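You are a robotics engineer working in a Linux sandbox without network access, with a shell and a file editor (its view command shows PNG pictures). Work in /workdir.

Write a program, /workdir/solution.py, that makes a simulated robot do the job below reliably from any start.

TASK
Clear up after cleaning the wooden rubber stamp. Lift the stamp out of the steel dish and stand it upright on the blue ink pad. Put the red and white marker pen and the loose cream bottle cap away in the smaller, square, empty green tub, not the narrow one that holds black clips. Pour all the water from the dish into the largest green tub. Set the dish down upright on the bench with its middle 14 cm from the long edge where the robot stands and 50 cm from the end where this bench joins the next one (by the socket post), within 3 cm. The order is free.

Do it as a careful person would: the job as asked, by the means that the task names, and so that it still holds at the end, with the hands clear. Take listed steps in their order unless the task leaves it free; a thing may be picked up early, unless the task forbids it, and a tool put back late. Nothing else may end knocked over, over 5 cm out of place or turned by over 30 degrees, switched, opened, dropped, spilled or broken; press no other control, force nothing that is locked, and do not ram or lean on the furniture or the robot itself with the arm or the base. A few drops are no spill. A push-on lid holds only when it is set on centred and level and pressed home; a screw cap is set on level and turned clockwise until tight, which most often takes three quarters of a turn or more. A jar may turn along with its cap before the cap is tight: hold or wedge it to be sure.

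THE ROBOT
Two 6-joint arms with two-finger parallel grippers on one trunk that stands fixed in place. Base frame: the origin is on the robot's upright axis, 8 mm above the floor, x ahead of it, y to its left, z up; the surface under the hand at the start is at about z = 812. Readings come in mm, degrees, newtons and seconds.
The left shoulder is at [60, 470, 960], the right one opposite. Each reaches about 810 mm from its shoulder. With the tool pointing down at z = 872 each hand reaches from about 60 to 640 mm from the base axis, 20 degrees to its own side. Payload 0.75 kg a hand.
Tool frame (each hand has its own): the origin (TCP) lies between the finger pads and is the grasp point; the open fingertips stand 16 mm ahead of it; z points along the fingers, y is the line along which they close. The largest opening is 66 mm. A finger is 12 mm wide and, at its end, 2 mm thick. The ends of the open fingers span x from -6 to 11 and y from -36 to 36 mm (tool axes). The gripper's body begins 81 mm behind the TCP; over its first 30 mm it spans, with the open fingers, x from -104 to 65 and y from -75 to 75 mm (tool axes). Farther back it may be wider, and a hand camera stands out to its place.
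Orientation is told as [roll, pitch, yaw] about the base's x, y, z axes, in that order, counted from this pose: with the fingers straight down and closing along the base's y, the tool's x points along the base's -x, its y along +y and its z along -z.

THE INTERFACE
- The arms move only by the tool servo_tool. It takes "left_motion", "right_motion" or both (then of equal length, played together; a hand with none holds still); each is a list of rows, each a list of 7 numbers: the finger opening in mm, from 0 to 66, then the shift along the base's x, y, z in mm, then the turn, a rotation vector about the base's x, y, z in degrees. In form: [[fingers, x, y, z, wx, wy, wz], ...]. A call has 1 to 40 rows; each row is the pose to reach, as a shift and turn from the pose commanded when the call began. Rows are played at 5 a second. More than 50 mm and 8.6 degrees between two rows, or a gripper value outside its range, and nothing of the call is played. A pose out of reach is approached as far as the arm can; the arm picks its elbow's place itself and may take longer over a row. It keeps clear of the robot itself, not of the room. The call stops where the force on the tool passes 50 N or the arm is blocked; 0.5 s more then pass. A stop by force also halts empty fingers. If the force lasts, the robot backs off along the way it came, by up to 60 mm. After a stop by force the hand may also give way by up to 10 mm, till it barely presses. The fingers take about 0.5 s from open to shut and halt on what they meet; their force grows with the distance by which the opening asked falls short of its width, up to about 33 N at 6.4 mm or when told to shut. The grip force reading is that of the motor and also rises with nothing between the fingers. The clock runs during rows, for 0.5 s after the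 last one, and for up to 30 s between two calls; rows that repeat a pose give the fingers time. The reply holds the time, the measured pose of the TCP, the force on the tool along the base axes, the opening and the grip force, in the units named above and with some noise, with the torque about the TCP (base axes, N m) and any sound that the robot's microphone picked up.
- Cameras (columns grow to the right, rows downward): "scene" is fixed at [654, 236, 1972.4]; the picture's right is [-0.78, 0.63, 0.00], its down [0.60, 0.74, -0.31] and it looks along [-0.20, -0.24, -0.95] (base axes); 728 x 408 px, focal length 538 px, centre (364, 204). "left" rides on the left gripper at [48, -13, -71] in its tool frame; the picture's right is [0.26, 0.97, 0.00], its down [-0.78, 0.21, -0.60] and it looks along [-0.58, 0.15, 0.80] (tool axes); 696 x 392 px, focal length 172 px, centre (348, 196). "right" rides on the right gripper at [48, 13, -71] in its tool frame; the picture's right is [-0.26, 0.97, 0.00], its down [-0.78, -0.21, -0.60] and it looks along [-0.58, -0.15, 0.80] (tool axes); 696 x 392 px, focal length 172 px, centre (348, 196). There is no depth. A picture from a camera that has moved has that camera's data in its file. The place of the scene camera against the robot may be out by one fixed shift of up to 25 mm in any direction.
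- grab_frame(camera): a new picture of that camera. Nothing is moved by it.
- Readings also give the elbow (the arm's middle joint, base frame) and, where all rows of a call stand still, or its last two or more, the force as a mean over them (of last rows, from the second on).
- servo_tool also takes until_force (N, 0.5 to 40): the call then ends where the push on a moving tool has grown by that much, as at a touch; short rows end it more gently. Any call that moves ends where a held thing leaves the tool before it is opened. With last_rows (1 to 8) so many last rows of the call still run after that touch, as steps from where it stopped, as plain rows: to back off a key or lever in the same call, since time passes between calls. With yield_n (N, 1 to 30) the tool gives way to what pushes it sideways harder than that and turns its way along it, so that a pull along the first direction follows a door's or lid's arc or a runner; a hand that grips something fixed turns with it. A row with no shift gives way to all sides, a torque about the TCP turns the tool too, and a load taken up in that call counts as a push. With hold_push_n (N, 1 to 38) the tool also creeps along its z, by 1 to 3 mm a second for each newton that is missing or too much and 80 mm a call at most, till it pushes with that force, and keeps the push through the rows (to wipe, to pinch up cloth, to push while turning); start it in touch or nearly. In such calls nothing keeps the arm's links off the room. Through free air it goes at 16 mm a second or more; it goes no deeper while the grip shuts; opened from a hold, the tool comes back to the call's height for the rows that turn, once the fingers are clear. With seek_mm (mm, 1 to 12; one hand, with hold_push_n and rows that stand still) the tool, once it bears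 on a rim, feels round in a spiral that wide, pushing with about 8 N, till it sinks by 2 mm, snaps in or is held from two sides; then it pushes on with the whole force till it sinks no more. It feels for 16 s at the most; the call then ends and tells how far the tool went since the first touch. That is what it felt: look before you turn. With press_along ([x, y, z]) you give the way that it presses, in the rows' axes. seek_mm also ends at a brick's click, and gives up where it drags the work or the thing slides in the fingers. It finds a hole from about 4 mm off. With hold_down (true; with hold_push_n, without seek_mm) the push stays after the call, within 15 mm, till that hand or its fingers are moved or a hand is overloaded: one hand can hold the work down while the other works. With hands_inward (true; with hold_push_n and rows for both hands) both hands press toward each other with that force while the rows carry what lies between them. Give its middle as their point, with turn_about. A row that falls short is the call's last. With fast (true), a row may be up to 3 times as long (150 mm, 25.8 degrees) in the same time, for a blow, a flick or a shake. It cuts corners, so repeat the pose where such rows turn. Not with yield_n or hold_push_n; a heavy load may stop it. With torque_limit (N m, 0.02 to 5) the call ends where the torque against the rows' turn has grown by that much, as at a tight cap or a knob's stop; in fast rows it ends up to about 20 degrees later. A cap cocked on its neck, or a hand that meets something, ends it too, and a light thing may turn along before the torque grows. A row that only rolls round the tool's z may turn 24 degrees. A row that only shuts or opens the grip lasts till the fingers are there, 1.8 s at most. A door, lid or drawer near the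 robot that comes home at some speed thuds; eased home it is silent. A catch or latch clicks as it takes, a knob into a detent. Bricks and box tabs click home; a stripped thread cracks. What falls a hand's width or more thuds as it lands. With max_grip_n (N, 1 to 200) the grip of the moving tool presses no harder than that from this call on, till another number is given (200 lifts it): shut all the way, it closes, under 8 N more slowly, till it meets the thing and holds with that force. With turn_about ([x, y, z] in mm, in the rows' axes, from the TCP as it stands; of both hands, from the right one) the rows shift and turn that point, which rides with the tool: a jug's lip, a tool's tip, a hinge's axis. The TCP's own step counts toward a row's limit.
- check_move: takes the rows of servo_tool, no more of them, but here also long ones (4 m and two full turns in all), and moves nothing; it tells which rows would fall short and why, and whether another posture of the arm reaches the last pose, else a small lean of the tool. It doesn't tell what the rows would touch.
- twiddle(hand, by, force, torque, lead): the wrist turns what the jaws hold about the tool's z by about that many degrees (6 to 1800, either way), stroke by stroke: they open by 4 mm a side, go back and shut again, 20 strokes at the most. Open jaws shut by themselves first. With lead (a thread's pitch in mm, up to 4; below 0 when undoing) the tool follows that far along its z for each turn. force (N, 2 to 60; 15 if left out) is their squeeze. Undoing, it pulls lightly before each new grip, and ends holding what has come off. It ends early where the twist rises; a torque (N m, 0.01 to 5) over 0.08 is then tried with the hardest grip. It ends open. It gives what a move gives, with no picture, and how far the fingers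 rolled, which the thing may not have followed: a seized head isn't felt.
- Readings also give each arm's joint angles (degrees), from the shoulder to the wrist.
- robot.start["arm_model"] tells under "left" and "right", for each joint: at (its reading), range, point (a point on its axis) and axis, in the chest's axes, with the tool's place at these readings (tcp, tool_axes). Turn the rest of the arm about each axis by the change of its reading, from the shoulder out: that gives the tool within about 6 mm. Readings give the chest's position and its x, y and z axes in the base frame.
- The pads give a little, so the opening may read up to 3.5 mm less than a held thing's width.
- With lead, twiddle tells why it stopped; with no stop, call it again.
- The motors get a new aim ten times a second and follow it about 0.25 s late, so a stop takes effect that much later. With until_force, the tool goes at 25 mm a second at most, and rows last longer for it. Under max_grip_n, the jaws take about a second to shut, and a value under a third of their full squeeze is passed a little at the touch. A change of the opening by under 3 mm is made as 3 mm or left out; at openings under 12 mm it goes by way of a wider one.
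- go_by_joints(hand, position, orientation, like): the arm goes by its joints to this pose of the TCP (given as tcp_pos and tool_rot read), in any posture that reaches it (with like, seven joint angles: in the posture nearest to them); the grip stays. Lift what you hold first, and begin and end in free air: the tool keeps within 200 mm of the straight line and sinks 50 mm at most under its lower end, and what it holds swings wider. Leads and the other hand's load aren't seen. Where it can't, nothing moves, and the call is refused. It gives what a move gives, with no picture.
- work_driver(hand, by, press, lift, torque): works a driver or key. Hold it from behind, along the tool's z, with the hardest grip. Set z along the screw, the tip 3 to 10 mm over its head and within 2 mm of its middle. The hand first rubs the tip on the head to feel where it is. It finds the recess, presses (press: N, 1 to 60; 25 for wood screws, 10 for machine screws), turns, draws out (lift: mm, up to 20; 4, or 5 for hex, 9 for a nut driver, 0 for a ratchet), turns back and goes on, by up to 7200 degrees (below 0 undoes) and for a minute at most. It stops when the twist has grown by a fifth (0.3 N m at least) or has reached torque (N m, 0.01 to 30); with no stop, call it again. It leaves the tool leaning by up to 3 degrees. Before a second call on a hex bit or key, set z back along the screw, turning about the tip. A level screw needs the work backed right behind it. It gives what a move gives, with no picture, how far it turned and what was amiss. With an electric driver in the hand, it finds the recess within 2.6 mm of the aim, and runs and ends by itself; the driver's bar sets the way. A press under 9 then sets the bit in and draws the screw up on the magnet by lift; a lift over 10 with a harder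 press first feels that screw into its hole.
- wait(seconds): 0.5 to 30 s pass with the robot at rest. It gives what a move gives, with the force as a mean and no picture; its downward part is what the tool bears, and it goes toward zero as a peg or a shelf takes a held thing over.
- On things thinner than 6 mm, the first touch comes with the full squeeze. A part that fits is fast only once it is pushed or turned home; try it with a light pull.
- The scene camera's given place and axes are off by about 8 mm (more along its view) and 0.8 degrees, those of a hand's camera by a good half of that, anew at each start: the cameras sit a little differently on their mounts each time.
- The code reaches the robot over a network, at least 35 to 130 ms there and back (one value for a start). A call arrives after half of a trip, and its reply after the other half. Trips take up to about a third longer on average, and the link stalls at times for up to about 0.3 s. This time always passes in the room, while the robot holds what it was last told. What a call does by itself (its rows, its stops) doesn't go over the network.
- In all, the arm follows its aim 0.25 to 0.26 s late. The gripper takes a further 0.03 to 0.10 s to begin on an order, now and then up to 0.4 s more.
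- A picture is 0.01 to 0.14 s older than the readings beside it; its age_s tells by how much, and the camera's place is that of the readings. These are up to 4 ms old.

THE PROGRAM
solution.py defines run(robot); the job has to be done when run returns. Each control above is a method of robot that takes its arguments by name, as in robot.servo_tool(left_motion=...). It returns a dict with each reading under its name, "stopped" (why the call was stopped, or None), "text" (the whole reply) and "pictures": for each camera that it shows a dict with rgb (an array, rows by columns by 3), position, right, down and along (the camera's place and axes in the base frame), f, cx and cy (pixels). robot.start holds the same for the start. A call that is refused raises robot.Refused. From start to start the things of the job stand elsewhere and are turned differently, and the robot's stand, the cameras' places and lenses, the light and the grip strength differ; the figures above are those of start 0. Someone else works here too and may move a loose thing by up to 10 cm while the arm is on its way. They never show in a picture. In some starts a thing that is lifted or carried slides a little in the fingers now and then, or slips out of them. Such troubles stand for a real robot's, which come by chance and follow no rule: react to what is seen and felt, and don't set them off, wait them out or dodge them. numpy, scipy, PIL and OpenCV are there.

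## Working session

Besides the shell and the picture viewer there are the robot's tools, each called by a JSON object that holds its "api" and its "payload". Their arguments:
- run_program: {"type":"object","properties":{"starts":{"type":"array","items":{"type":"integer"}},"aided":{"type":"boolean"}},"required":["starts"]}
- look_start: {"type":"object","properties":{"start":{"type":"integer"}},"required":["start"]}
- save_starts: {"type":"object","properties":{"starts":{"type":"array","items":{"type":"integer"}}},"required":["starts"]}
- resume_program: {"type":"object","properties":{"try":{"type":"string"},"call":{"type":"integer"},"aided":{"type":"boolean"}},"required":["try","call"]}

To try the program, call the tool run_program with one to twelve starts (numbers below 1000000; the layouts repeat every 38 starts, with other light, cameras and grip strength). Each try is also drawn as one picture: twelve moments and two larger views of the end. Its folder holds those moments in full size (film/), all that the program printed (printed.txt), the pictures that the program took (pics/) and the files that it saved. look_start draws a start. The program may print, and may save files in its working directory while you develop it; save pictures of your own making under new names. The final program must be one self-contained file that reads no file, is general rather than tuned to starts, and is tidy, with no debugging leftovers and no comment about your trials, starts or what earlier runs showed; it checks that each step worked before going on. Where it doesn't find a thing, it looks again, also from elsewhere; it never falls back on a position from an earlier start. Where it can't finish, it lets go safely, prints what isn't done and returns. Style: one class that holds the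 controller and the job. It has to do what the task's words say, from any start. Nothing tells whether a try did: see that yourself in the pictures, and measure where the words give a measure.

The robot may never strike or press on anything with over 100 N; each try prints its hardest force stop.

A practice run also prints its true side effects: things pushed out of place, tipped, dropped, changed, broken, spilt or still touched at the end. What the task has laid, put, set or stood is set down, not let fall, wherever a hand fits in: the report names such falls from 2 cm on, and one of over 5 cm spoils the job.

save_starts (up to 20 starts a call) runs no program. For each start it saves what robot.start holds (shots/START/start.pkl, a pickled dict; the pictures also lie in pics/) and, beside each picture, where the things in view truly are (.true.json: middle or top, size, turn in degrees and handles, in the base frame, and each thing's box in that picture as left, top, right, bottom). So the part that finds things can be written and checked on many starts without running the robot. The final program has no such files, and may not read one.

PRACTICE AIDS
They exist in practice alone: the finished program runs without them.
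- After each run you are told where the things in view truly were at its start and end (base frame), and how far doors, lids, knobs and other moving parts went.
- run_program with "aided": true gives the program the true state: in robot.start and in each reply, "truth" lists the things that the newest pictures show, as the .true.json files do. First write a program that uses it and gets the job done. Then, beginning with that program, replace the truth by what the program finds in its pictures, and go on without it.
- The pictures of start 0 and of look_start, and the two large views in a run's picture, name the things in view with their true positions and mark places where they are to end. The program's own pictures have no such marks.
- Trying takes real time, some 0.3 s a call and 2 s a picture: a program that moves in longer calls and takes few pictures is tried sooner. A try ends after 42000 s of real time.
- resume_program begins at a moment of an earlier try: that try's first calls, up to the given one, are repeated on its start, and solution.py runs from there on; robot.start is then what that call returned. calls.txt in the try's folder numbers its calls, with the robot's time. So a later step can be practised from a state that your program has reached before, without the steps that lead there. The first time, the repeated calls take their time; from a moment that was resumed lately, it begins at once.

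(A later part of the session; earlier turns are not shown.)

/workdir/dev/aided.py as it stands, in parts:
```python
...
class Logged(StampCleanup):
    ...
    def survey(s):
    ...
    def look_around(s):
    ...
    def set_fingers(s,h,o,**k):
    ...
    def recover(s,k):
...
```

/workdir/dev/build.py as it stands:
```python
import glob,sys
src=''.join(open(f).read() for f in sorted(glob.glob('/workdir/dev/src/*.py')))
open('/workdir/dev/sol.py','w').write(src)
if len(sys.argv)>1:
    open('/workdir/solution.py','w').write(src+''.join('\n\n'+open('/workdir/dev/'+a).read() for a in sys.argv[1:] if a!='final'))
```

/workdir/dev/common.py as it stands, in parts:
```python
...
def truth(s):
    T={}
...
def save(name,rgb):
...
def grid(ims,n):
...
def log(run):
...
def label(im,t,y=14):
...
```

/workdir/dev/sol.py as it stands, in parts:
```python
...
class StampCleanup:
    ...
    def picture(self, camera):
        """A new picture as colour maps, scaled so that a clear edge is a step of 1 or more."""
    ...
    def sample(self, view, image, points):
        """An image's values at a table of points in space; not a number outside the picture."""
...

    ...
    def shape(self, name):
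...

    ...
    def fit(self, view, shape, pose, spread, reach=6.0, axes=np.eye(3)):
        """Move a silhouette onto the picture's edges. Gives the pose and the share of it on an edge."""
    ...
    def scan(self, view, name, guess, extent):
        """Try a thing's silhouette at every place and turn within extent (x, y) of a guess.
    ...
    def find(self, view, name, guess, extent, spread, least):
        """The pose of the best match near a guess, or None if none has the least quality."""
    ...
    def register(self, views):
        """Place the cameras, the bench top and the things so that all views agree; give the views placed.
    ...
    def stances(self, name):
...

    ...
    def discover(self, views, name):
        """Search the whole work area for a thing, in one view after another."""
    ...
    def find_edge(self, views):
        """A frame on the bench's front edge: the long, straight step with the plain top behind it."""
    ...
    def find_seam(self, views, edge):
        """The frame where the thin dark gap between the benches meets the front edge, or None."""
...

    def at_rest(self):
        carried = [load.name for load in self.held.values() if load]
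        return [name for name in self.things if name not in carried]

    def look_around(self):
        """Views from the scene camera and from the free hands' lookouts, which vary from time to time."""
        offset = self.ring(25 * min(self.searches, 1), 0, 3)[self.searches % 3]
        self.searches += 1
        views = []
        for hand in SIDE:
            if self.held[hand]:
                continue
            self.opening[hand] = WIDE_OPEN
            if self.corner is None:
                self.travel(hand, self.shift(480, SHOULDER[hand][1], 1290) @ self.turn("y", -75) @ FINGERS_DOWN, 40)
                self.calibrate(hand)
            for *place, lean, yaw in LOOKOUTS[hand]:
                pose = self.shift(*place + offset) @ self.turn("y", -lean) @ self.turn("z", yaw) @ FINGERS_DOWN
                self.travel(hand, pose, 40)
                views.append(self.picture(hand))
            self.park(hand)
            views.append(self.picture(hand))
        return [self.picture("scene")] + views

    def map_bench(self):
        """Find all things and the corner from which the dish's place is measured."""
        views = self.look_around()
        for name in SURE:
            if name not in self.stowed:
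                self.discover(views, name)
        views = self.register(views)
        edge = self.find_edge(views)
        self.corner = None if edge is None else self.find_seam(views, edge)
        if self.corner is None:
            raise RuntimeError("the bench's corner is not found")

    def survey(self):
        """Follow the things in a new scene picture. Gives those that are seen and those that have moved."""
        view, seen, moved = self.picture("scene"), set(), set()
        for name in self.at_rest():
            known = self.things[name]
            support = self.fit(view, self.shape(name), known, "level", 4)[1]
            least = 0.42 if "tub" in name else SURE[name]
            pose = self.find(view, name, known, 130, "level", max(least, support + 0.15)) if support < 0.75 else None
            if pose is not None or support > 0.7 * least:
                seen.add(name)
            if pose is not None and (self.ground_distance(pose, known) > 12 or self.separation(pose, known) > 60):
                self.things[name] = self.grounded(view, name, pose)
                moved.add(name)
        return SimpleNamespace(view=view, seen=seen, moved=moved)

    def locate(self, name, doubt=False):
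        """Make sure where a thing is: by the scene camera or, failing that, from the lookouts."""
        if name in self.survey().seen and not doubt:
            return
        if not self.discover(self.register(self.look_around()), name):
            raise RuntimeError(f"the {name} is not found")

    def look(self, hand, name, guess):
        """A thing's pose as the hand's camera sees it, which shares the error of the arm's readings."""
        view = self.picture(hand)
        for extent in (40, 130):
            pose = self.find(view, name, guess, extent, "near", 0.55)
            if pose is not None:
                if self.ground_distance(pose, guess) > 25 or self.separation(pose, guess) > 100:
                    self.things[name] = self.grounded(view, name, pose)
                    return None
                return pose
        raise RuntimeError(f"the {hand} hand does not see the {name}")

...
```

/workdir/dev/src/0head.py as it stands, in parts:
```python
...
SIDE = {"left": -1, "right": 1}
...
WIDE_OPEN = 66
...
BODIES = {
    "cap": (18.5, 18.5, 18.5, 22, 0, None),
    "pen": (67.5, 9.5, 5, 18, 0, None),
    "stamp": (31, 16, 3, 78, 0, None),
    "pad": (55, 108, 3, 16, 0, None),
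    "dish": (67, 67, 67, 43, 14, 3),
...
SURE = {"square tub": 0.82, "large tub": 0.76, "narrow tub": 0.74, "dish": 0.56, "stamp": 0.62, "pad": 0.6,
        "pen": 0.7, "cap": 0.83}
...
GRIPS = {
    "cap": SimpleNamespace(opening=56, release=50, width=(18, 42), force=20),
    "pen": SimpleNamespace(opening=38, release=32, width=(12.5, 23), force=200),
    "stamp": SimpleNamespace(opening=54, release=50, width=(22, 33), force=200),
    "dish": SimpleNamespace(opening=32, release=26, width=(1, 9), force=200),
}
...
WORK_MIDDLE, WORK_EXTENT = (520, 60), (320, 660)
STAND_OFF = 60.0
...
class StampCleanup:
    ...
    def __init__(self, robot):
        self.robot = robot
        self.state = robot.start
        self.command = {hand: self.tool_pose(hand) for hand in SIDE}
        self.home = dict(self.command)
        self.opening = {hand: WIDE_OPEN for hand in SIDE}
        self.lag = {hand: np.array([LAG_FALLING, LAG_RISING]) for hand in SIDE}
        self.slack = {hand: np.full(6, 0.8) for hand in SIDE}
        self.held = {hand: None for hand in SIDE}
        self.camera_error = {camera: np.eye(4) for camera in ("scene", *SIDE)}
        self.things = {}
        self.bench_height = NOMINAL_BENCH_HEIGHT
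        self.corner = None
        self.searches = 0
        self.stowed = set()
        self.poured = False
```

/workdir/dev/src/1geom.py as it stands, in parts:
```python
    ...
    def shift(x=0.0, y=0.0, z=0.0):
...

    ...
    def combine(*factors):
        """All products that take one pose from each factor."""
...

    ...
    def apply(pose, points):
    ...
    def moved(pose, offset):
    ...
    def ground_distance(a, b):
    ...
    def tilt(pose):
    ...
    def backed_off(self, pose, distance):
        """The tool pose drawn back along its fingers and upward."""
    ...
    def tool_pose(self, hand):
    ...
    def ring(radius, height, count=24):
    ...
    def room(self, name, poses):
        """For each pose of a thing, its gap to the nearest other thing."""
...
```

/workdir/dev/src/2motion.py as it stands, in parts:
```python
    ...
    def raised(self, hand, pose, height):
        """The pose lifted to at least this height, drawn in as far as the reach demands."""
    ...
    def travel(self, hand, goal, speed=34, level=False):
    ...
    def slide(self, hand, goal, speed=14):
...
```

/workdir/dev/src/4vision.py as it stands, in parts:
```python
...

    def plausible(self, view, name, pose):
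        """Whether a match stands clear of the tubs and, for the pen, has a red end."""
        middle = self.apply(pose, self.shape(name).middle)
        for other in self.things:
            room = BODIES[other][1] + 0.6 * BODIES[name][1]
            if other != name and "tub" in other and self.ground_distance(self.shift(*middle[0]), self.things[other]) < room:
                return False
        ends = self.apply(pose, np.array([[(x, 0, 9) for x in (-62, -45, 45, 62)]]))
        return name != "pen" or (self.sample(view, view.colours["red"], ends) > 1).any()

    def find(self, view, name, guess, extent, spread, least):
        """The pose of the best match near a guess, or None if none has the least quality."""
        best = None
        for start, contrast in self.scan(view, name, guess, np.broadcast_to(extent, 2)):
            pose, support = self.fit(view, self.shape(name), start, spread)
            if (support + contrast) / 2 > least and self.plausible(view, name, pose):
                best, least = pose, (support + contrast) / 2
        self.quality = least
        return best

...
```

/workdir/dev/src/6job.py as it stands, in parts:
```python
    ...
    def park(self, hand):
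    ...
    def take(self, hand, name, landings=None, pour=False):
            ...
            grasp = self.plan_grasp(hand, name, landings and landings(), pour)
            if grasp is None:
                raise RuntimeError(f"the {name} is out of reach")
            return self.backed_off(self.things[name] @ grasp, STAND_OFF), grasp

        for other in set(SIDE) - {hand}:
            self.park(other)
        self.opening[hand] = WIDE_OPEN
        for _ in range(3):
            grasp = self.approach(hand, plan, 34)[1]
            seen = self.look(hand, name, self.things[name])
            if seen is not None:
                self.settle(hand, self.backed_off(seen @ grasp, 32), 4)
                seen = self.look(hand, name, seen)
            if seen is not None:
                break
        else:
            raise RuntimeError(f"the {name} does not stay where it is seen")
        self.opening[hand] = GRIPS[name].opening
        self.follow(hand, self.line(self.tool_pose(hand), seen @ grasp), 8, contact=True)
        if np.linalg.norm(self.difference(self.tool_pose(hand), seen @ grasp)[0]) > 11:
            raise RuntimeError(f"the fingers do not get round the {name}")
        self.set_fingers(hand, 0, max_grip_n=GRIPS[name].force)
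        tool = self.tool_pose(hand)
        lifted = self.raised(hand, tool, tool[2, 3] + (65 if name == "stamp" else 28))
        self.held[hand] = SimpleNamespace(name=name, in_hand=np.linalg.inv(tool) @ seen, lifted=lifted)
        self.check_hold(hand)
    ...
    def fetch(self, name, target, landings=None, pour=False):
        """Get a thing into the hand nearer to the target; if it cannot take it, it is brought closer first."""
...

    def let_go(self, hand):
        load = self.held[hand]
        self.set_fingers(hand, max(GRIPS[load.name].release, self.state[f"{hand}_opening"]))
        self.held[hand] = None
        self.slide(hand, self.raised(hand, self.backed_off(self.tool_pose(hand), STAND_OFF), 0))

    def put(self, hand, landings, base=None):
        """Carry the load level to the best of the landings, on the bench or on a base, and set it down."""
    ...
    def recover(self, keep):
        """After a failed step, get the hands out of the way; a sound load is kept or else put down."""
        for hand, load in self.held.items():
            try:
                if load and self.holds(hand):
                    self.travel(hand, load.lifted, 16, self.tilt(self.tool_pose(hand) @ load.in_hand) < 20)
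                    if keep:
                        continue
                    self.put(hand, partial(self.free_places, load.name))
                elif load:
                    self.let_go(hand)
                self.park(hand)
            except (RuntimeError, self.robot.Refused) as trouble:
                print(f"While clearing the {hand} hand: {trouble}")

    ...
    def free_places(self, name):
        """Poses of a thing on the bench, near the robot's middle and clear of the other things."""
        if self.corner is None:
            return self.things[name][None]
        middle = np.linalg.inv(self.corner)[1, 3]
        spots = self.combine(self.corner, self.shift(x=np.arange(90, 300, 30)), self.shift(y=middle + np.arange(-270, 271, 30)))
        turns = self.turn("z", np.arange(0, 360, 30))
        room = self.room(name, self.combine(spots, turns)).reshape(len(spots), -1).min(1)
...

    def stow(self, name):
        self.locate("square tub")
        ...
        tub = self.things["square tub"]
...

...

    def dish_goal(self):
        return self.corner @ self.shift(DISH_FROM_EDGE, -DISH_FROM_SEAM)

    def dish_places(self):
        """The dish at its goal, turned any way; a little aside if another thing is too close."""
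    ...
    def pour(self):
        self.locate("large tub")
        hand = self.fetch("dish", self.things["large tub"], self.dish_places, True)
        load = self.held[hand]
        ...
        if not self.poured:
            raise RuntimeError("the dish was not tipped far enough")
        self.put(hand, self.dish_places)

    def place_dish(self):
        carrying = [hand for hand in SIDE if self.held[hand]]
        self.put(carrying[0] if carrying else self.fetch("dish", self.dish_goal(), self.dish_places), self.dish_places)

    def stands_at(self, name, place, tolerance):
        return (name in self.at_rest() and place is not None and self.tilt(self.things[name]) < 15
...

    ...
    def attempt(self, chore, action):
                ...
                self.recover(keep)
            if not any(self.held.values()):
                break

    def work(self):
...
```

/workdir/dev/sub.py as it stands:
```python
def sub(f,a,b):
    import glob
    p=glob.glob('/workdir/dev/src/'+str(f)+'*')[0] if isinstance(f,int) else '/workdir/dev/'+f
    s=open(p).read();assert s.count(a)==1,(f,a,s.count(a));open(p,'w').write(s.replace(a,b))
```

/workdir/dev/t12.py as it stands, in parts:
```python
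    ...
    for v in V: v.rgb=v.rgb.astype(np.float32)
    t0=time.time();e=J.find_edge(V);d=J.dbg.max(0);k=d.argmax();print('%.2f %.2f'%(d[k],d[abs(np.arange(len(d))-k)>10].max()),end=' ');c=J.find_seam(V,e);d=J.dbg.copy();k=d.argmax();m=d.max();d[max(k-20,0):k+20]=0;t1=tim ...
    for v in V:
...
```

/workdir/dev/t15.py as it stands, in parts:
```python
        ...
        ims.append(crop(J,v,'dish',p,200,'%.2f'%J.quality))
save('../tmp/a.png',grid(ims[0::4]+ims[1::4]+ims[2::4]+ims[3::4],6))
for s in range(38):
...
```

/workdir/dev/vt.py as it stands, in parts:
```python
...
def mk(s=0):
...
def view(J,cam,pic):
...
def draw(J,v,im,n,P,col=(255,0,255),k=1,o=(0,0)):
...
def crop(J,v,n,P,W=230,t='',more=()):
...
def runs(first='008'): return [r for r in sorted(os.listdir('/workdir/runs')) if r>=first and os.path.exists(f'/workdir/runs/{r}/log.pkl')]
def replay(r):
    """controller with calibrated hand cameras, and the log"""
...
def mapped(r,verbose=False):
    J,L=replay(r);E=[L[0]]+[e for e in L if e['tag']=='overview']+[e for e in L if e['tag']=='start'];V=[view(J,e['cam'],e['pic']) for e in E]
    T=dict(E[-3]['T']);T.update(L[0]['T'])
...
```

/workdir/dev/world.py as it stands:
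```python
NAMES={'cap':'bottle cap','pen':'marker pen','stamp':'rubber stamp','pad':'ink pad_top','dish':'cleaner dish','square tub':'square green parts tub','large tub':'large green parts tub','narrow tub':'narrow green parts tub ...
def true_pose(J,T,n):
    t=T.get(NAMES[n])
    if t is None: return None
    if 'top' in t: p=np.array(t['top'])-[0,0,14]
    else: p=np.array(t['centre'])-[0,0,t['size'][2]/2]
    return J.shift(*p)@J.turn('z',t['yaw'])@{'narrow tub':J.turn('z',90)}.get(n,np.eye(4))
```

```bash
cd /workdir/dev && python3 - <<'EOF'
from sub import sub
s=open('src/6job.py').read()
a=s.index('    def stands_at(')
s=s[:a]+'''    def is_stowed(self, name):
        if name in self.stowed and self.discover([self.picture("scene")], name):
            self.stowed.remove(name)
        return name in self.stowed

    def stands_at(self, name, place, tolerance):
        return (name in self.at_rest() and name not in self.lost and self.tilt(self.things[name]) < 15
                and self.ground_distance(self.things[name], place) < tolerance)

    def attempt(self, chore, action):
        """Try a chore, and once more if its thing is still in the hand after a failure."""
        for keep in (True, False):
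            try:
                action()
                return
            except (RuntimeError, self.robot.Refused) as trouble:
                print(f"While trying to {chore}: {trouble}")
                self.recover(keep)
            if not any(self.held.values()):
                return

    def work(self):
        """Go through the chores until a last look, with the hands clear, shows them all done."""
        chores = [
            ("map the bench", self.map_bench, lambda: self.corner is not None),
            ("put the pen into the square tub", partial(self.stow, "pen"), partial(self.is_stowed, "pen")),
            ("put the cap into the square tub", partial(self.stow, "cap"), partial(self.is_stowed, "cap")),
            ("stand the stamp on the ink pad", self.ink_stamp,
             lambda: "pad" in self.things and self.stands_at("stamp", self.things["pad"], 20)),
            ("pour the water into the large tub", self.pour, lambda: self.poured),
            ("set the dish down at its place", self.place_dish,
             lambda: self.poured and self.stands_at("dish", self.dish_goal(), 18)),
        ]
        for _ in range(6):
            for chore, action, done in chores:
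                if not done():
                    self.attempt(chore, action)
            self.recover(keep=False)
            self.survey()
            undone = [chore for chore, _, done in chores if not done()]
            if not undone:
                return
        print("Not done:", "; ".join(undone))
'''
open('src/6job.py','w').write(s)
sub(6,'''                    self.travel(hand, load.lifted, 16, self.tilt(self.tool_pose(hand) @ load.in_hand) < 20)
                    if keep:
                        continue
                    self.put(hand, partial(self.free_places, load.name))
                elif load:
                    self.let_go(hand)
                self.park(hand)''','''                    self.travel(hand, load.lifted, 16, load.name == "dish")
                    if keep:
                        continue
                    self.put(hand, partial(self.old_places, load.name))
                elif load:
                    self.lost.add(load.name)
                    self.let_go(hand)
                elif self.tool_pose(hand)[2, 3] < self.bench_height + 80:
                    self.back_off(hand)
                self.park(hand)''')
sub(6,'''    def let_go(self, hand):
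        load = self.held[hand]
        self.set_fingers(hand, max(GRIPS[load.name].release, self.state[f"{hand}_opening"]))
        self.held[hand] = None
        self.slide(hand, self.raised(hand, self.backed_off(self.tool_pose(hand), STAND_OFF), 0))
''','''    def back_off(self, hand):
        self.slide(hand, self.raised(hand, self.backed_off(self.tool_pose(hand), STAND_OFF), 0))

    def let_go(self, hand):
        self.set_fingers(hand, np.clip(self.state[f"{hand}_opening"] + 12, GRIPS[self.held[hand].name].release, WIDE_OPEN))
        self.held[hand] = None
        self.back_off(hand)
''')
sub(6,'''        if self.corner is None:
            return self.things[name][None]
        middle = np.linalg.inv(self.corner)[1, 3]
        spots = self.combine(self.corner, self.shift(x=np.arange(90, 300, 30)), self.shift(y=middle + np.arange(-270, 271, 30)))
''','''        spots = self.combine(self.dish_goal(), self.shift(x=np.arange(-60, 151, 30)), self.shift(y=np.arange(-390, 151, 30)))
''')
sub(6,'''    def stow(self''','''    def old_places(self, name):
        """Where a carried thing came from or, if that is taken now, free places."""
        origin = self.things[name][None]
        return origin if self.room(name, origin)[0] > 2 else self.free_places(name)

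    def stow(self''')
sub(6,'''    def dish_goal(self):
''','''    def dish_goal(self):
        if self.corner is None:
            raise RuntimeError("the bench's corner is not known")
''')
sub(6,'''        self.locate("large tub")
        hand = self.fetch("dish"''','''        for name in ("stamp", "dish", "large tub"):
            self.locate(name)
        if self.ground_distance(self.things["stamp"], self.things["dish"]) < BODIES["dish"][0]:
            raise RuntimeError("the stamp is still in the dish")
        hand = self.fetch("dish"''')
sub(6,'''            raise RuntimeError("the dish was not tipped far enough")
        self.put(hand, self.dish_places)

    def place_dish(self):
''','''            raise RuntimeError("the dish was not tipped far enough")

    def place_dish(self):
        if not self.poured:
            raise RuntimeError("the dish is not empty yet")
''')
sub(0,'        self.stowed = set()\n','        self.lost = set()\n        self.stowed = set()\n')
sub(5,'''        views = self.look_around()
        for name in SURE:
            if name not in self.stowed:
                self.discover(views, name)
        views = self.register(views)
        edge = self.find_edge(views)
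        self.corner = None if edge is None else self.find_seam(views, edge)
        if self.corner is None:
            raise RuntimeError("the bench's corner is not found")
''','''        for _ in range(3):
            views = self.look_around()
            for name in SURE:
                self.discover(views, name)
            views = self.register(views)
            edge = self.find_edge(views)
            self.corner = None if edge is None else self.find_seam(views, edge)
            if self.corner is not None:
                return
        raise RuntimeError("the bench's corner is not found")
''')
sub(5,'''        return SimpleNamespace(view=view, seen=seen, moved=moved)
''','''        self.lost -= seen
        return SimpleNamespace(seen=seen, moved=moved)
''')
sub(5,'''    def locate(self, name, doubt=False):
        """Make sure where a thing is: by the scene camera or, failing that, from the lookouts."""
        if name in self.survey().seen and not doubt:
            return
        if not self.discover(self.register(self.look_around()), name):
            raise RuntimeError(f"the {name} is not found")
''','''    def locate(self, *names):
        """Make sure where things are: by the scene camera, then with the free hands parked, then from their lookouts."""
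        missing = set(names) - self.survey().seen
        if missing:
            for hand in self.free_hands():
                self.park(hand)
            missing -= self.survey().seen
        views = self.register(self.look_around()) if missing else []
        for name in missing:
            if not self.discover(views, name):
                raise RuntimeError(f"the {name} is not found")
            self.lost.discard(name)
''')
sub(5,'''        raise RuntimeError(f"the {hand} hand does not see''','''        self.lost.add(name)
        raise RuntimeError(f"the {hand} hand does not see''')
sub(5,'''        for hand in SIDE:
            if self.held[hand]:
                continue
''','''        for hand in self.free_hands():
''')
sub(5,'''    def at_rest(self):''','''    def free_hands(self):
        return [hand for hand in SIDE if not self.held[hand]]

    def at_rest(self):''')
sub(6,'''        for name in ("stamp", "dish", "large tub"):
            self.locate(name)
''','''        if not any(self.held.values()):
            self.locate("stamp", "dish", "large tub")
''')
EOF
python3 build.py world.py aided.py && cat > t16.py <<'EOF'
from vt import *
# false positives of pen/cap/stamp stances in scene pictures, survey behaviour over old logs
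for r in runs('009'):
    J,L,V,T=mapped(r);J.corner=np.eye(4);o=[];mx={'pen':0,'cap':0};t0=time.time();k=0
    for e in L:
        if e['cam']!='scene': continue
        J.held={h:l and SimpleNamespace(**l) for h,l in e['held'].items()};J.robot.pic=e['pic']
        for n in('pen','cap'):
            if e['things'] and n not in e['things']:
                J.things.pop(n,None);v=J.picture('scene')
                for st in J.stances(n):
                    p=J.find(v,n,J.shift(*WORK_MIDDLE,J.bench_height)@st,WORK_EXTENT,'far',0);mx[n]=max(mx[n],J.quality)
                    if J.quality>SURE[n]-.05: o.append('FP %s %.2f %s %d'%(n,J.quality,p[:3,3].round(),J.tilt(st)))
        s=J.survey();k+=1
        o.append('%.0f%s%s'%(e['state']['clock'],''.join('-'+n[:3] for n in set(J.at_rest())-s.seen),''.join(' MOVED %s%s'%(n,(J.things[n]-true_pose(J,e['T'],n))[:3,3].round()) for n in s.moved)))
    print(r,*o,mx,'%.1f'%((time.time()-t0)/k))
EOF
python3 t16.py
```

```text
009_start43 0 16 20-pen 23-pen 31 42 48 54 61 68 FP cap 0.79 [260. 670. 822.] 90 73 78 85 FP cap 0.79 [240. 664. 825.] 90 90 FP cap 0.79 [239. 665. 823.] 90 99-sta FP cap 0.78 [239. 664. 824.] 90 104-sta FP cap 0.79 [715. 487. 841.] 90 108-sta FP cap 0.79 [715. 486. 841.] 90 117-sta FP cap 0.80 [715. 486. 841.] 90 124-sta FP cap 0.79 [716. 485. 842.] 90 154-sta MOVED dish[6. 1. 1.] FP cap 0.79 [716. 484. 842.] 90 158-sta {'pen': 0, 'cap': np.float64(0.7956757932626306)} 0.7
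009_start44 0 15 18 26 32 37 41-cap 48 58 64 71-sta-pad 80-pad 84-pad 93-sta-pad 96-sta 101-sta FP cap 0.81 [474.  19. 883.] 90 108-sta 115-sta 143-sta MOVED dish[ 7. -2. -3.] 147-sta {'pen': 0, 'cap': np.float64(0.8146824822503997)} 0.7
009_start45 0-nar 15-nar 19-nar 26-nar 38-nar 43-nar 49-nar 56-nar 64-nar 70-nar 76-nar 86-nar 90-nar 100-sta-nar 102-sta-nar 107-sta-nar 114-sta-nar 120-sta-nar 150-sta-nar MOVED dish[ 9. -2.  5.] 153-sta-nar {'pen': 0, 'cap': np.float64(0.7287254815334756)} 0.7
009_start46 0 16 19 27 38 44 50 57 68 75 82 91 96 106-sta 111-sta 116-sta 125-sta 133-sta 161-sta MOVED dish[-5. -8. -1.] 165-sta {'pen': 0, 'cap': np.float64(0.7303169846240118)} 0.9
009_start47 0 15 18 26-cap 32 37 41-cap 48 54-pad 59-pad 62 FP cap 0.78 [555.  14. 814.] 0 70 74 83-sta 86-sta 91-sta 99-sta 106-sta 134-sta MOVED dish[-1. -0. -3.] 138-sta {'pen': 0, 'cap': np.float64(0.781536047009763)} 0.8
009_start48 0 16 19-pad 27-pad 33 39 43 50 61 67 74 FP cap 0.86 [ 406. -292.  831.] 90 83 88 FP cap 0.79 [ 351. -340.  819.] 90 100-sta 104-sta 109-sta 117-sta 125-sta 154-sta MOVED dish[1. 1. 2.] 159-sta {'pen': 0, 'cap': np.float64(0.8649272515525086)} 0.8
```

```bash
cd /workdir/dev && cat > t17.py <<'EOF'
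from vt import *
ims=[]
def at(r,t):
    J,L,V,T=mapped(r);return J,[e for e in L if e['cam']=='scene' and round(e['state']['clock']) in t]
J,E=at('009_start43',(0,16,20,68,104));P=J.things['pen']
for e in E[:3]:
    v=view(J,'scene',e['pic']);ims.append(crop(J,v,'large tub',J.moved(P,[0,0,-190]),200,''));
    p=J.find(v,'pen',P,130,'level',0);ims.append(crop(J,v,'pen',p if p is not None else P,200,'%.2f %.2f'%(J.quality,J.fit(v,J.shape('pen'),P,'level',4)[1])));print(e['T']['marker pen'])
def fp(J,e,k):
    v=view(J,'scene',e['pic']);p=J.find(v,'cap',J.shift(*WORK_MIDDLE,J.bench_height)@J.stances('cap')[k],WORK_EXTENT,'far',0);ims.append(crop(J,v,'cap',p,200,'%.2f'%J.quality))
fp(J,E[0],0);fp(J,E[3],1);fp(J,E[4],1)
J,E=at('009_start44',(101,));fp(J,E[0],1)
J,E=at('009_start47',(62,));fp(J,E[0],0)
J,E=at('009_start48',(74,));fp(J,E[0],1)
save('../tmp/a.png',grid(ims,6))
A=[]
for s in range(38):
    J=mk(s);T=truth(s);v=view(J,'scene',J.state['pictures']['scene']);p=J.find(v,'cap',true_pose(J,T,'cap'),50,'far',0)
    x=J.sample(v,v.rgb,J.apply(p,J.ring(9,14,8))[None])[0];A.append([J.quality,*np.median(x,0),J.sample(v,v.colours['pale'],J.apply(p,J.ring(9,14,8))[None]).min(),np.median(v.colours['pale'])])
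A=np.array(A);print(A.min(0).round(2),np.median(A,0).round(2),A.max(0).round(2))
EOF
python3 t17.py
```

```text
{'name': 'marker pen', 'centre': [321.0, 122.0, 829.0], 'size': [135.0, 20.0, 18.0], 'yaw': -87.0, 'tilt': 0, 'foot_top_z': [820.0, 838.0]}
{'name': 'marker pen', 'centre': [321.0, 122.0, 829.0], 'size': [135.0, 20.0, 18.0], 'yaw': -87.0, 'tilt': 0, 'foot_top_z': [820.0, 838.0]}
{'name': 'marker pen', 'centre': [282.0, 72.0, 830.0], 'size': [135.0, 20.0, 18.0], 'yaw': -97.0, 'tilt': 55, 'foot_top_z': [816.0, 844.0]}
[  0.85 203.48 206.28 185.51   6.44   1.99] [  0.96 239.32 240.97 232.62   7.66   2.45] [  0.99 256.   256.   255.98   8.25   3.15]
```

View /workdir/tmp/a.png

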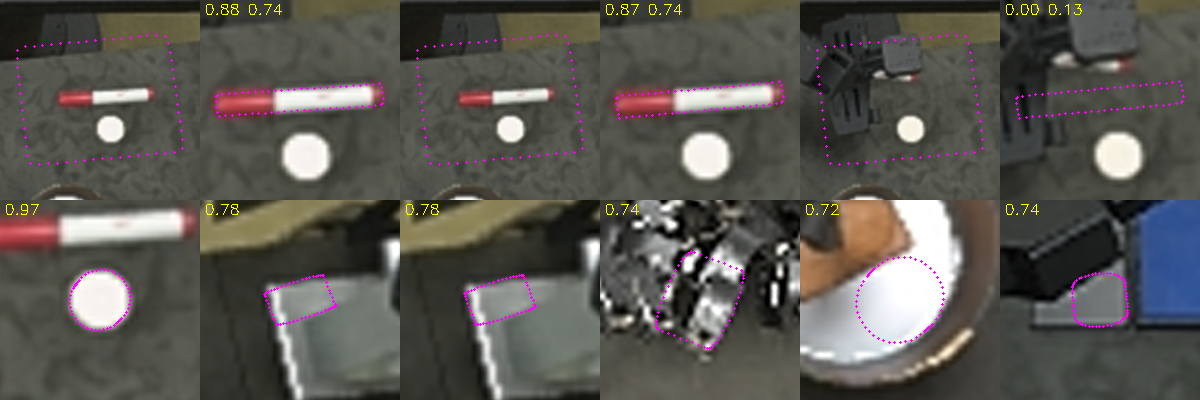

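```bash
cd /workdir/dev && python3 - <<'EOF'
from sub import sub
s=open('src/4vision.py').read()
a=s.index('    def plausible(');b=s.index('    def find(self')
s=s[:a]+'''    def plausible(self, view, name, pose):
        """Whether a match stands clear of the tubs; the pen also needs a red end, and the cap has to be bright."""
        middle = pose @ self.shift(*self.shape(name).middle[0])
        for tub in self.things:
            room = BODIES[tub][1] + 0.6 * BODIES[name][1]
            if tub != name and "tub" in tub and self.ground_distance(middle, self.things[tub]) < room:
                return False
        if name == "pen":
            ends = self.apply(middle, np.array([[(x, 0, 0) for x in (-62, -45, 45, 62)]]))
            return (self.sample(view, view.colours["red"], ends) > 1).any()
        if name == "cap":
            return (self.sample(view, view.colours["pale"], self.apply(middle, self.ring(8, 8)[None])) > 5).mean() > 0.7
        return True

'''+s[b:]
open('src/4vision.py','w').write(s)
EOF
python3 build.py world.py aided.py; cat > t18.py <<'EOF'
from vt import *
for r in runs():
    J,L=replay(r);o=[]
    for e in L:
        if e['tag']=='look cap' or e['tag']=='overview':
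            v=view(J,e['cam'],e['pic']);p=J.find(v,'cap',true_pose(J,e['T'],'cap'),50,'near',0)
            o.append('--' if p is None else '%s%.2f/%.1f'%(e['tag'][0],J.quality,np.percentile(J.sample(v,v.colours['pale'],J.apply(p,J.ring(8,18))[None]),30)))
    print(r,*o)
EOF
python3 t18.py
```

```text
008_start1 o0.93/7.0 o0.99/7.9 l1.00/8.0 l0.99/8.0
008_start2 -- -- l0.99/7.7 l0.99/6.5
008_start3 -- -- l0.99/7.8 l0.98/7.5 l0.99/7.4 l0.97/7.1
008_start4 o0.96/7.9 -- l0.99/7.7 l0.96/6.8
009_start43 -- o0.96/8.2 -- o0.98/7.9 l0.99/6.6 l0.96/6.1
009_start44 -- o0.85/8.2 -- o0.92/8.1 l0.99/8.0 l0.99/7.8
009_start45 -- o0.96/7.1 -- o0.99/7.9 l0.99/7.6 l0.99/6.9
009_start46 -- o0.95/8.1 -- o0.99/7.3 l0.99/6.9 l0.99/6.2
009_start47 -- -- -- o0.98/7.5 l0.99/6.9 l0.99/6.4
009_start48 -- o0.87/8.0 -- o0.99/8.0 l0.99/8.0 l0.98/8.0
```

{"api": "run_program", "payload": {"starts": [49,39], "aided": true}}

```text
start 49: the program ran to its end; ended at 197 s after 147 calls; force stops 0; side effects: none; picture: runs/010_start49/film.png
truly, at the start (base frame, mm): rubber stamp middle [563.0, 5.0, 868.0], turned 85.0 degrees; ink pad top [473.0, -262.0, 839.0], turned 96.0 degrees; marker pen middle [373.0, -16.0, 834.0], turned -91.0 degrees; square green parts tub middle [644.0, -208.0, 910.0], turned -26.0 degrees; bottle cap middle [430.0, 95.0, 836.0], turned 85.0 degrees; cleaner dish middle [563.0, 5.0, 847.0], turned 85.0 degrees; large green parts tub middle [574.0, 333.0, 920.0], turned 77.0 degrees; black packing bench top [788.0, -435.0, 825.0], turned 85.0 degrees; sealer plug middle [470.0, 694.0, 925.0], turned 85.0 degrees; spring clip middle [544.0, -536.0, 834.0], turned 24.0 degrees; spring clip middle [546.0, -520.0, 833.0], turned 22.0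 degrees; spring clip middle [538.0, -564.0, 833.0], turned -25.0 degrees; ink pad middle [437.0, -266.0, 833.0], turned 96.0 degrees; spring clip middle [564.0, -541.0, 838.0], turned 68.0 degrees; spring clip middle [570.0, -527.0, 832.0], turned 73.0 degrees; spring clip middle [561.0, -573.0, 834.0], turned -31.0 degrees
truly, at the end (base frame, mm): rubber stamp middle [478.0, -259.0, 878.0], turned 96.0 degrees; ink pad top [473.0, -262.0, 839.0], turned 96.0 degrees; marker pen middle [627.0, -214.0, 839.0], turned -68.0 degrees; square green parts tub middle [644.0, -208.0, 910.0], turned -26.0 degrees; bottle cap middle [639.0, -156.0, 840.0], turned -166.0 degrees; cleaner dish middle [447.0, 94.0, 847.0], turned 105.0 degrees; large green parts tub middle [574.0, 333.0, 920.0], turned 77.0 degrees; black packing bench top [788.0, -435.0, 825.0], turned 85.0 degrees; ink pad middle [437.0, -266.0, 833.0], turned 96.0 degrees; spring clip middle [546.0, -520.0, 833.0], turned 22.0 degrees; spring clip middle [544.0, -536.0, 834.0], turned 24.0 degrees; spring clip middle [538.0, -564.0, 833.0], turned -25.0 degrees; spring clip middle [564.0, -541.0, 838.0], turned 68.0 degrees; spring clip middle [570.0, -527.0, 832.0], turned 73.0 degrees; spring clip middle [561.0, -573.0, 834.0], turned -31.0 degrees; spring clip middle [551.0, -592.0, 833.0], turned 173.0 degrees
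truly, parts that move: spring clip turns from 0 (shut) to 140 (open) degrees: -0 at the start, -0 to -0 on the way, -0 at the end; spring clip turns from 0 (shut) to 140 (open) degrees: -0 at the start, -0 to -0 on the way, -0 at the end; spring clip turns from 0 (shut) to 140 (open) degrees: -0 at the start, -0 to -0 on the way, -0 at the end; spring clip turns from 0 (shut) to 140 (open) degrees: -0 at the start, -0 to -0 on the way, -0 at the end
24.3 #21 goal [453.  96. 825.] [ 3.  2. -0.] edge 1.11/0.65 seam 1.52/0.07
Traceback (most recent call last):
  File "solution.py", line 1260, in run
    J.work();T=spy.T
    ~~~~~~^^
  File "solution.py", line 1176, in work
    self.recover(keep=False)
    ~~~~~~~~~~~~^^^^^^^^^^^^
TypeError: Logged.recover() got an unexpected keyword argument 'keep'

start 39: the program ran to its end; ended at 148 s after 117 calls; force stops 0; side effects: none; picture: runs/010_start39/film.png
truly, at the start (base frame, mm): rubber stamp middle [604.0, -85.0, 871.0], turned 96.0 degrees; ink pad top [544.0, -416.0, 842.0], turned 24.0 degrees; marker pen middle [437.0, -153.0, 837.0], turned -29.0 degrees; square green parts tub middle [758.0, -298.0, 913.0], turned 45.0 degrees; bottle cap middle [456.0, -20.0, 839.0], turned 96.0 degrees; cleaner dish middle [604.0, -85.0, 849.0], turned 96.0 degrees; large green parts tub middle [549.0, 190.0, 923.0], turned 21.0 degrees; black packing bench top [907.0, -476.0, 828.0], turned 96.0 degrees; sealer plug middle [386.0, 576.0, 928.0], turned 96.0 degrees; ink pad middle [529.0, -383.0, 836.0], turned 24.0 degrees; narrow green parts tub middle [645.0, 481.0, 913.0], turned 96.0 degrees; spring clip middle [608.0, 501.0, 834.0], turned 92.0 degrees
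truly, at the end (base frame, mm): rubber stamp middle [545.0, -420.0, 881.0], turned 25.0 degrees; ink pad top [544.0, -416.0, 842.0], turned 24.0 degrees; marker pen middle [774.0, -319.0, 841.0], turned 26.0 degrees; square green parts tub middle [758.0, -298.0, 913.0], turned 45.0 degrees; bottle cap middle [707.0, -304.0, 843.0], turned 36.0 degrees; cleaner dish middle [604.0, -85.0, 849.0], turned 96.0 degrees; large green parts tub middle [549.0, 190.0, 923.0], turned 21.0 degrees; black packing bench top [907.0, -476.0, 828.0], turned 96.0 degrees; sealer plug middle [386.0, 576.0, 928.0], turned 96.0 degrees; ink pad middle [529.0, -383.0, 836.0], turned 24.0 degrees; narrow green parts tub middle [645.0, 481.0, 913.0], turned 96.0 degrees; spring clip middle [608.0, 501.0, 834.0], turned 92.0 degrees
truly, parts that move: spring clip turns from 0 (shut) to 140 (open) degrees: -0 at the start, -0 to -0 on the way, -0 at the end; spring clip turns from 0 (shut) to 140 (open) degrees: -0 at the start, -0 to -0 on the way, -0 at the end; spring clip turns from 0 (shut) to 140 (open) degrees: -0 at the start, -0 to -0 on the way, -0 at the end; spring clip turns from 0 (shut) to 140 (open) degrees: -0 at the start, -0 to -0 on the way, -0 at the end
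24.6 #21 goal [467.  -5. 816.] [ -9.  14. -12.] edge 1.36/0.55 seam 0.68/0.08
95.3 #74 MOVED marker pen [ 764. -299.  841.] -> [ 774. -319.  841.] 36
136.5 #108 survey moved stamp [ 538. -425.  830.] [ -7  -5 -12] tilt 0/0
142.0 #113 survey moved stamp [ 540. -414.  830.] [ -5   6 -12] tilt 0/0
While trying to pour the water into the large tub: the right hand does not see the dish
143.7 #116 recover True the right hand does not see the dish [65.9, 65.9]
While trying to set the dish down at its place: the dish is not empty yet
147.7 #117 recover True the dish is not empty yet [65.9, 65.9]
Traceback (most recent call last):
  File "solution.py", line 1260, in run
    J.work();T=spy.T
    ~~~~~~^^
  File "solution.py", line 1176, in work
    self.recover(keep=False)
    ~~~~~~~~~~~~^^^^^^^^^^^^
TypeError: Logged.recover() got an unexpected keyword argument 'keep'
```

```bash
cd /workdir; cat runs/010_start49/notes.txt; cat runs/010_start39/notes.txt
```

```text
0.0 #0 == map the bench
0.0 #0 look_around
3.0 #2 calib left 0.6419104417152687 [ 0.3 -3.4 -4.4]
15.2 #12 calib right 0.6904187294052454 [ 9.3 -3.2 -6.3]
24.3 #21 goal [453.  96. 825.] [ 3.  2. -0.] edge 1.11/0.65 seam 1.52/0.07
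24.3 #21 squ[ 5 -3  0]  lar[6 4 0]  nar[6 5 0]  dis[ 5 -2 -1]  sta[ 4 -3  0]  pad[ 4 -3  0]  pen[ 4 -5  0]  cap[ 3 -1  0] 
24.3 #21 == put the pen into the square tub
43.3 #30 look pen 0.93 [-4  5  1  1 -1  2] [ 0 -1  1] tilt 0/1
46.4 #33 look pen 0.93 [ 1 -1  1 -1 -1 -1] [ 0 -1  2] tilt 0/3
48.5 #34 contact [-1.6  0.3  1.4]
50.1 #35 fingers 0 15.8
51.7 #37 load pen 0.78 15.8 [ 0  1  9  4 19  7] [ 4 -4 -7] tilt 0/21
63.2 #46 servo_tool STOP None heard thud
65.2 #46 fingers 32 31.8
68.0 #47 == put the cap into the square tub
75.9 #56 look cap 0.99 [-3 -1  2  0  1  0] [ 0 -2  2] tilt 0/1
78.8 #59 look cap 0.99 [ 0  0  0  0  0 -3] [ 0 -2  1] tilt 0/1
80.7 #60 contact [-0.1 -0.6 -1. ]
82.7 #61 fingers 0 35.5
84.5 #63 load cap 0.88 35.5 [-1 -1  1  0 -1  0] [ 3 -2  1] tilt 1/2
97.2 #72 fingers 50 50.5
99.2 #73 == stand the stamp on the ink pad
107.0 #82 look stamp 0.84 [-3  2 -4  0  1  0] [ 2 -1 -4] tilt 0/1
108.9 #84 look stamp 0.83 [1 0 0 0 0 0] [ 3 -1 -4] tilt 0/2
110.8 #85 contact [-0.8 -0.  -0.7]
112.4 #86 fingers 0 26.8
114.6 #88 load stamp 0.77 26.8 [ 1  0 -3  0  0  0] [ 0 -2 -2] tilt 0/2
122.1 #94 load stamp 0.80 26.8 [0 0 1 0 1 1] [ 1  1 -1] tilt 2/1
122.1 #94 landing 0.51 [-3  6 -1  1  1  1]
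125.8 #98 load stamp 0.75 26.8 [ 0  0  0  0 -1  0] [0 1 0] tilt 2/3
125.8 #98 landing 0.54 [-3  6  0  1  1  1]
127.7 #99 contact [1.  1.5 3.5]
129.1 #100 contact [2.4 2.3 8.8]
131.5 #101 fingers 50.0 49.8
133.5 #103 look stamp 0.80 [ 4  4 -1 -1  1 -1] [ 2  3 -2] tilt 0/1
133.5 #103 == pour the water into the large tub
144.4 #113 look dish 0.80 [-7  9 -2  0  2 -2] [-2  7 -3] tilt 0/2
147.3 #116 look dish 0.75 [ 3 -1  0 -1 -1  0] [ 1  6 -2] tilt 0/2
149.4 #117 contact [-2.2 -0.5 -2.3]
149.4 #118 MOVED cleaner dish [563.   5. 847.] -> [558.   3. 850.] 3
151.0 #118 fingers 0 3.8
152.8 #120 load dish 0.57 3.8 [-3 -1  4 -3  1  0] [ 5  6 -5] tilt 2/0
180.3 #131 == set the dish down at its place
187.4 #137 load dish 0.63 3.5 [-2 -1 -1  0  1 -1] [ 3  8 -4] tilt 1/0
187.4 #138 landing 0.73 [-3 11  0  0  0  0]
190.2 #141 load dish 0.68 3.5 [-1 -2 -1  0  0 -1] [ 2  7 -3] tilt 1/1
190.2 #142 landing 0.71 [-5 10  0  0  0  0]
192.3 #143 contact [-0.8 -1.   2.1]
193.7 #144 contact [-0.4 -2.4  7. ]
195.2 #145 fingers 26.0 26.2
197.2 #147 look dish 0.88 [-3 -3 -2  0  2 -2] [-1  8 -3] tilt 0/2
0.0 #0 == map the bench
0.0 #0 look_around
3.0 #2 calib left 0.6832611180146525 [-0.8 -2.5 -4.1]
15.3 #12 calib right 0.7028568033123773 [-1.4  8.3 13.4]
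24.6 #21 goal [467.  -5. 816.] [ -9.  14. -12.] edge 1.36/0.55 seam 0.68/0.08
24.6 #21 squ[ -3   3 -12]  lar[  3  14 -12]  nar[ -2  18 -12]  dis[ -4   8 -11]  sta[ -4   8 -12]  pad[ -5   5 -12]  pen[ -3   9 -12]  cap[ -5   9 -12] 
24.6 #21 == put the pen into the square tub
39.8 #28 look pen 0.94 [ 16 -16   7   1  -1   4] [12 -7 -5] tilt 0/1
42.9 #31 look pen 0.82 [-9  5  4 -1 -3  1] [ 3 -2 -1] tilt 0/4
44.9 #32 contact [ 1.4 -3.4  1.9]
46.5 #33 fingers 0 15.9
48.1 #35 load pen 0.76 15.7 [ 5 -4 -1  1 -2  0] [-1  1  0] tilt 16/5
59.3 #45 servo_tool STOP None heard thud
60.9 #45 fingers 32 31.6
62.9 #46 == put the cap into the square tub
70.2 #55 look cap 0.96 [ 10 -11  12  -1  -1   3] [ 5 -1  1] tilt 0/2
71.9 #57 look cap 0.99 [-1  0 -1 -1  0  1] [ 3 -1  0] tilt 0/3
74.1 #58 contact [ 0.9  0.1 -0.9]
76.1 #59 fingers 0 35.4
77.7 #61 load cap 0.96 35.4 [-1  0  0 -1  0  0] [3 1 0] tilt 1/2
95.3 #74 MOVED marker pen [ 764. -299.  841.] -> [ 774. -319.  841.] 36
95.3 #74 servo_tool STOP None heard thud
96.9 #74 fingers 50 50.2
98.7 #75 == stand the stamp on the ink pad
110.7 #86 look stamp 0.78 [ 10 -10   9  -3   0   3] [ 6 -1 -3] tilt 0/3
115.0 #90 look stamp 0.83 [-1  1  0  0  0  0] [ 4  1 -3] tilt 0/3
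117.0 #91 contact [ 0.9 -0.4  2.4]
118.5 #92 fingers 0 27.8
120.8 #94 load stamp 0.75 28.1 [ 1  0 -2  0  0  0] [ 3  0 -2] tilt 0/2
128.3 #100 load stamp 0.79 28.1 [0 0 1 0 0 0] [3 1 3] tilt 2/1
128.3 #100 landing 0.60 [ 9 -7 14 -3  0  3]
131.0 #103 load stamp 0.78 28.1 [ 1  0 -1  0 -1  0] [3 1 3] tilt 1/4
131.0 #103 landing 0.33 [ 8 -7 14 -3  0  2]
132.9 #104 contact [ 0.3 -0.9  5.6]
134.6 #105 fingers 50.0 50.0
136.5 #107 look stamp 0.77 [ 2 -6  1  0  1  0] [ 5 -3  2] tilt 0/3
136.5 #107 == pour the water into the large tub
136.5 #108 survey moved stamp [ 538. -425.  830.] [ -7  -5 -12] tilt 0/0
142.0 #113 survey moved stamp [ 540. -414.  830.] [ -5   6 -12] tilt 0/0
143.7 #116 recover True the right hand does not see the dish [65.9, 65.9]
147.7 #117 == set the dish down at its place
147.7 #117 recover True the dish is not empty yet [65.9, 65.9]
```

```bash
cd /workdir/dev && cat >> vt.py <<'EOF'
def at(e,J=None):
    """controller and view as they were at a log entry (runs >= 010)"""
    J=J or mk();J.state=e['state'];J.things=dict(e['things']);J.bench_height=e['bench'];J.corner=e['corner'];J.held={h:l and SimpleNamespace(**l) for h,l in e['held'].items()}
    J.camera_error=dict(e['err']);J.scene_pose=e.get('scene_pose');return J,view(J,e['cam'],e['pic'])
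def entry(L,call): return min(L,key=lambda e:abs(e['call']-call))
def shot(e,names=None):
    J,v=at(e);im=v.raw.copy()
    for n in names or J.at_rest(): draw(J,v,im,n,J.things[n])
    for h,l in J.held.items():
        if l: draw(J,v,im,l.name,J.tool_pose(h)@l.in_hand,(0,255,255))
    return label(im,'%d %s %s'%(e['call'],e['state']['clock'],e['tag'][0]))
EOF
cat > show.py <<'EOF'
from vt import *
ims=[]
for a in sys.argv[1:]:
    if 'start' in a: L=log(a)
    else: ims.append(cv2.resize(shot(entry(L,int(a))),(696,392)))
save('../tmp/a.png',grid(ims,2))
EOF
python3 show.py 010_start39 115 116 108 113 010_start49 37 39
```

```text
(no output)
```

View /workdir/tmp/a.png

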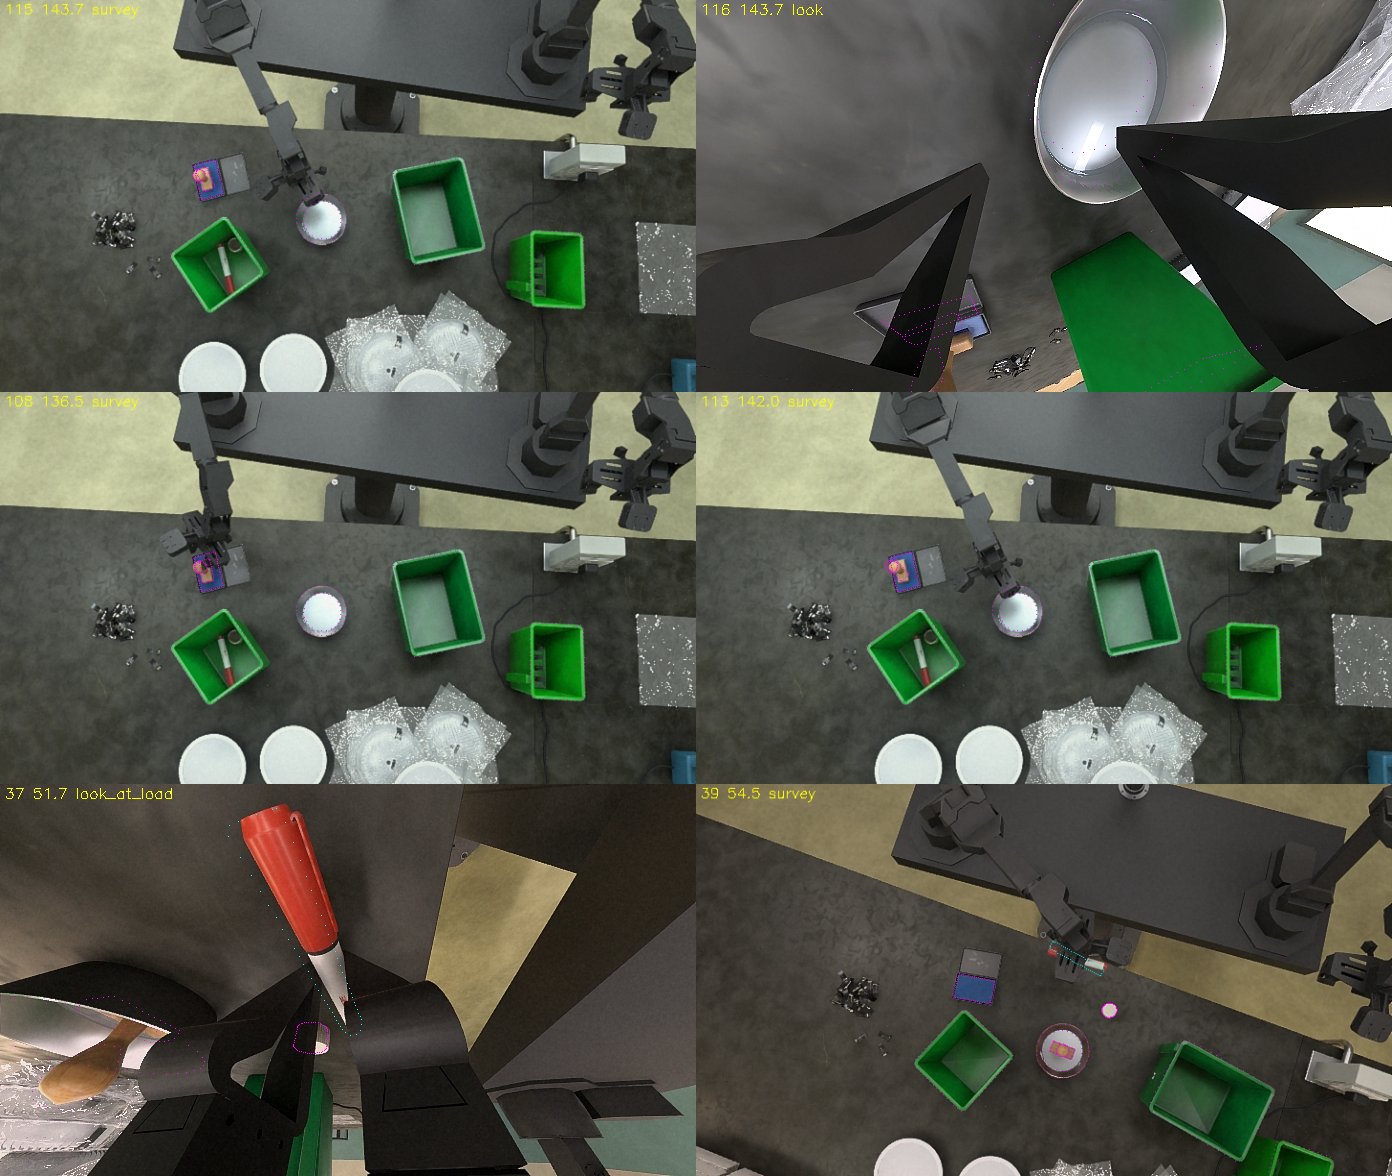

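```bash
cd /workdir/dev && cat > t19.py <<'EOF'
from vt import *
L=log('010_start39');e=entry(L,116);J,v=at(e);ims=[]
for p,c in J.scan(v,'dish',J.things['dish'],(40,40)):
    q,s=J.fit(v,J.shape('dish'),p,'near');q2,s2=J.fit(v,J.shape('dish'),p,'near',14);print(c,s,s2,(q-J.things['dish'])[:3,3].round(),(q2-J.things['dish'])[:3,3].round())
    ims+=[crop(J,v,'dish',x,330) for x in(p,q,q2)]
print((true_pose(J,e['T'],'dish')-J.things['dish'])[:3,3])
for p,c in J.scan(v,'dish',true_pose(J,e['T'],'dish'),(40,40))[:1]:
    q,s=J.fit(v,J.shape('dish'),p,'near');q2,s2=J.fit(v,J.shape('dish'),p,'near',14);print(c,s,s2,(q-J.things['dish'])[:3,3].round(),(q2-J.things['dish'])[:3,3].round())
    ims=ims[:3]+[crop(J,v,'dish',x,330) for x in(p,q,q2)]
save('../tmp/a.png',grid(ims,3))
EOF
python3 t19.py
```

```text
0.5038932 0.4840099801208987 0.5848489590347914 [ 18. -11.   7.] [  9. -11.  10.]
0.24123512 0.16498987144863622 0.13703618018890826 [-17. -39.  -1.] [-15. -42.  -1.]
[ 3.99100974 -7.69733227 11.30969512]
0.65097183 0.6101451106993929 0.6130036039520399 [  7. -11.  10.] [  7. -11.  11.]
```

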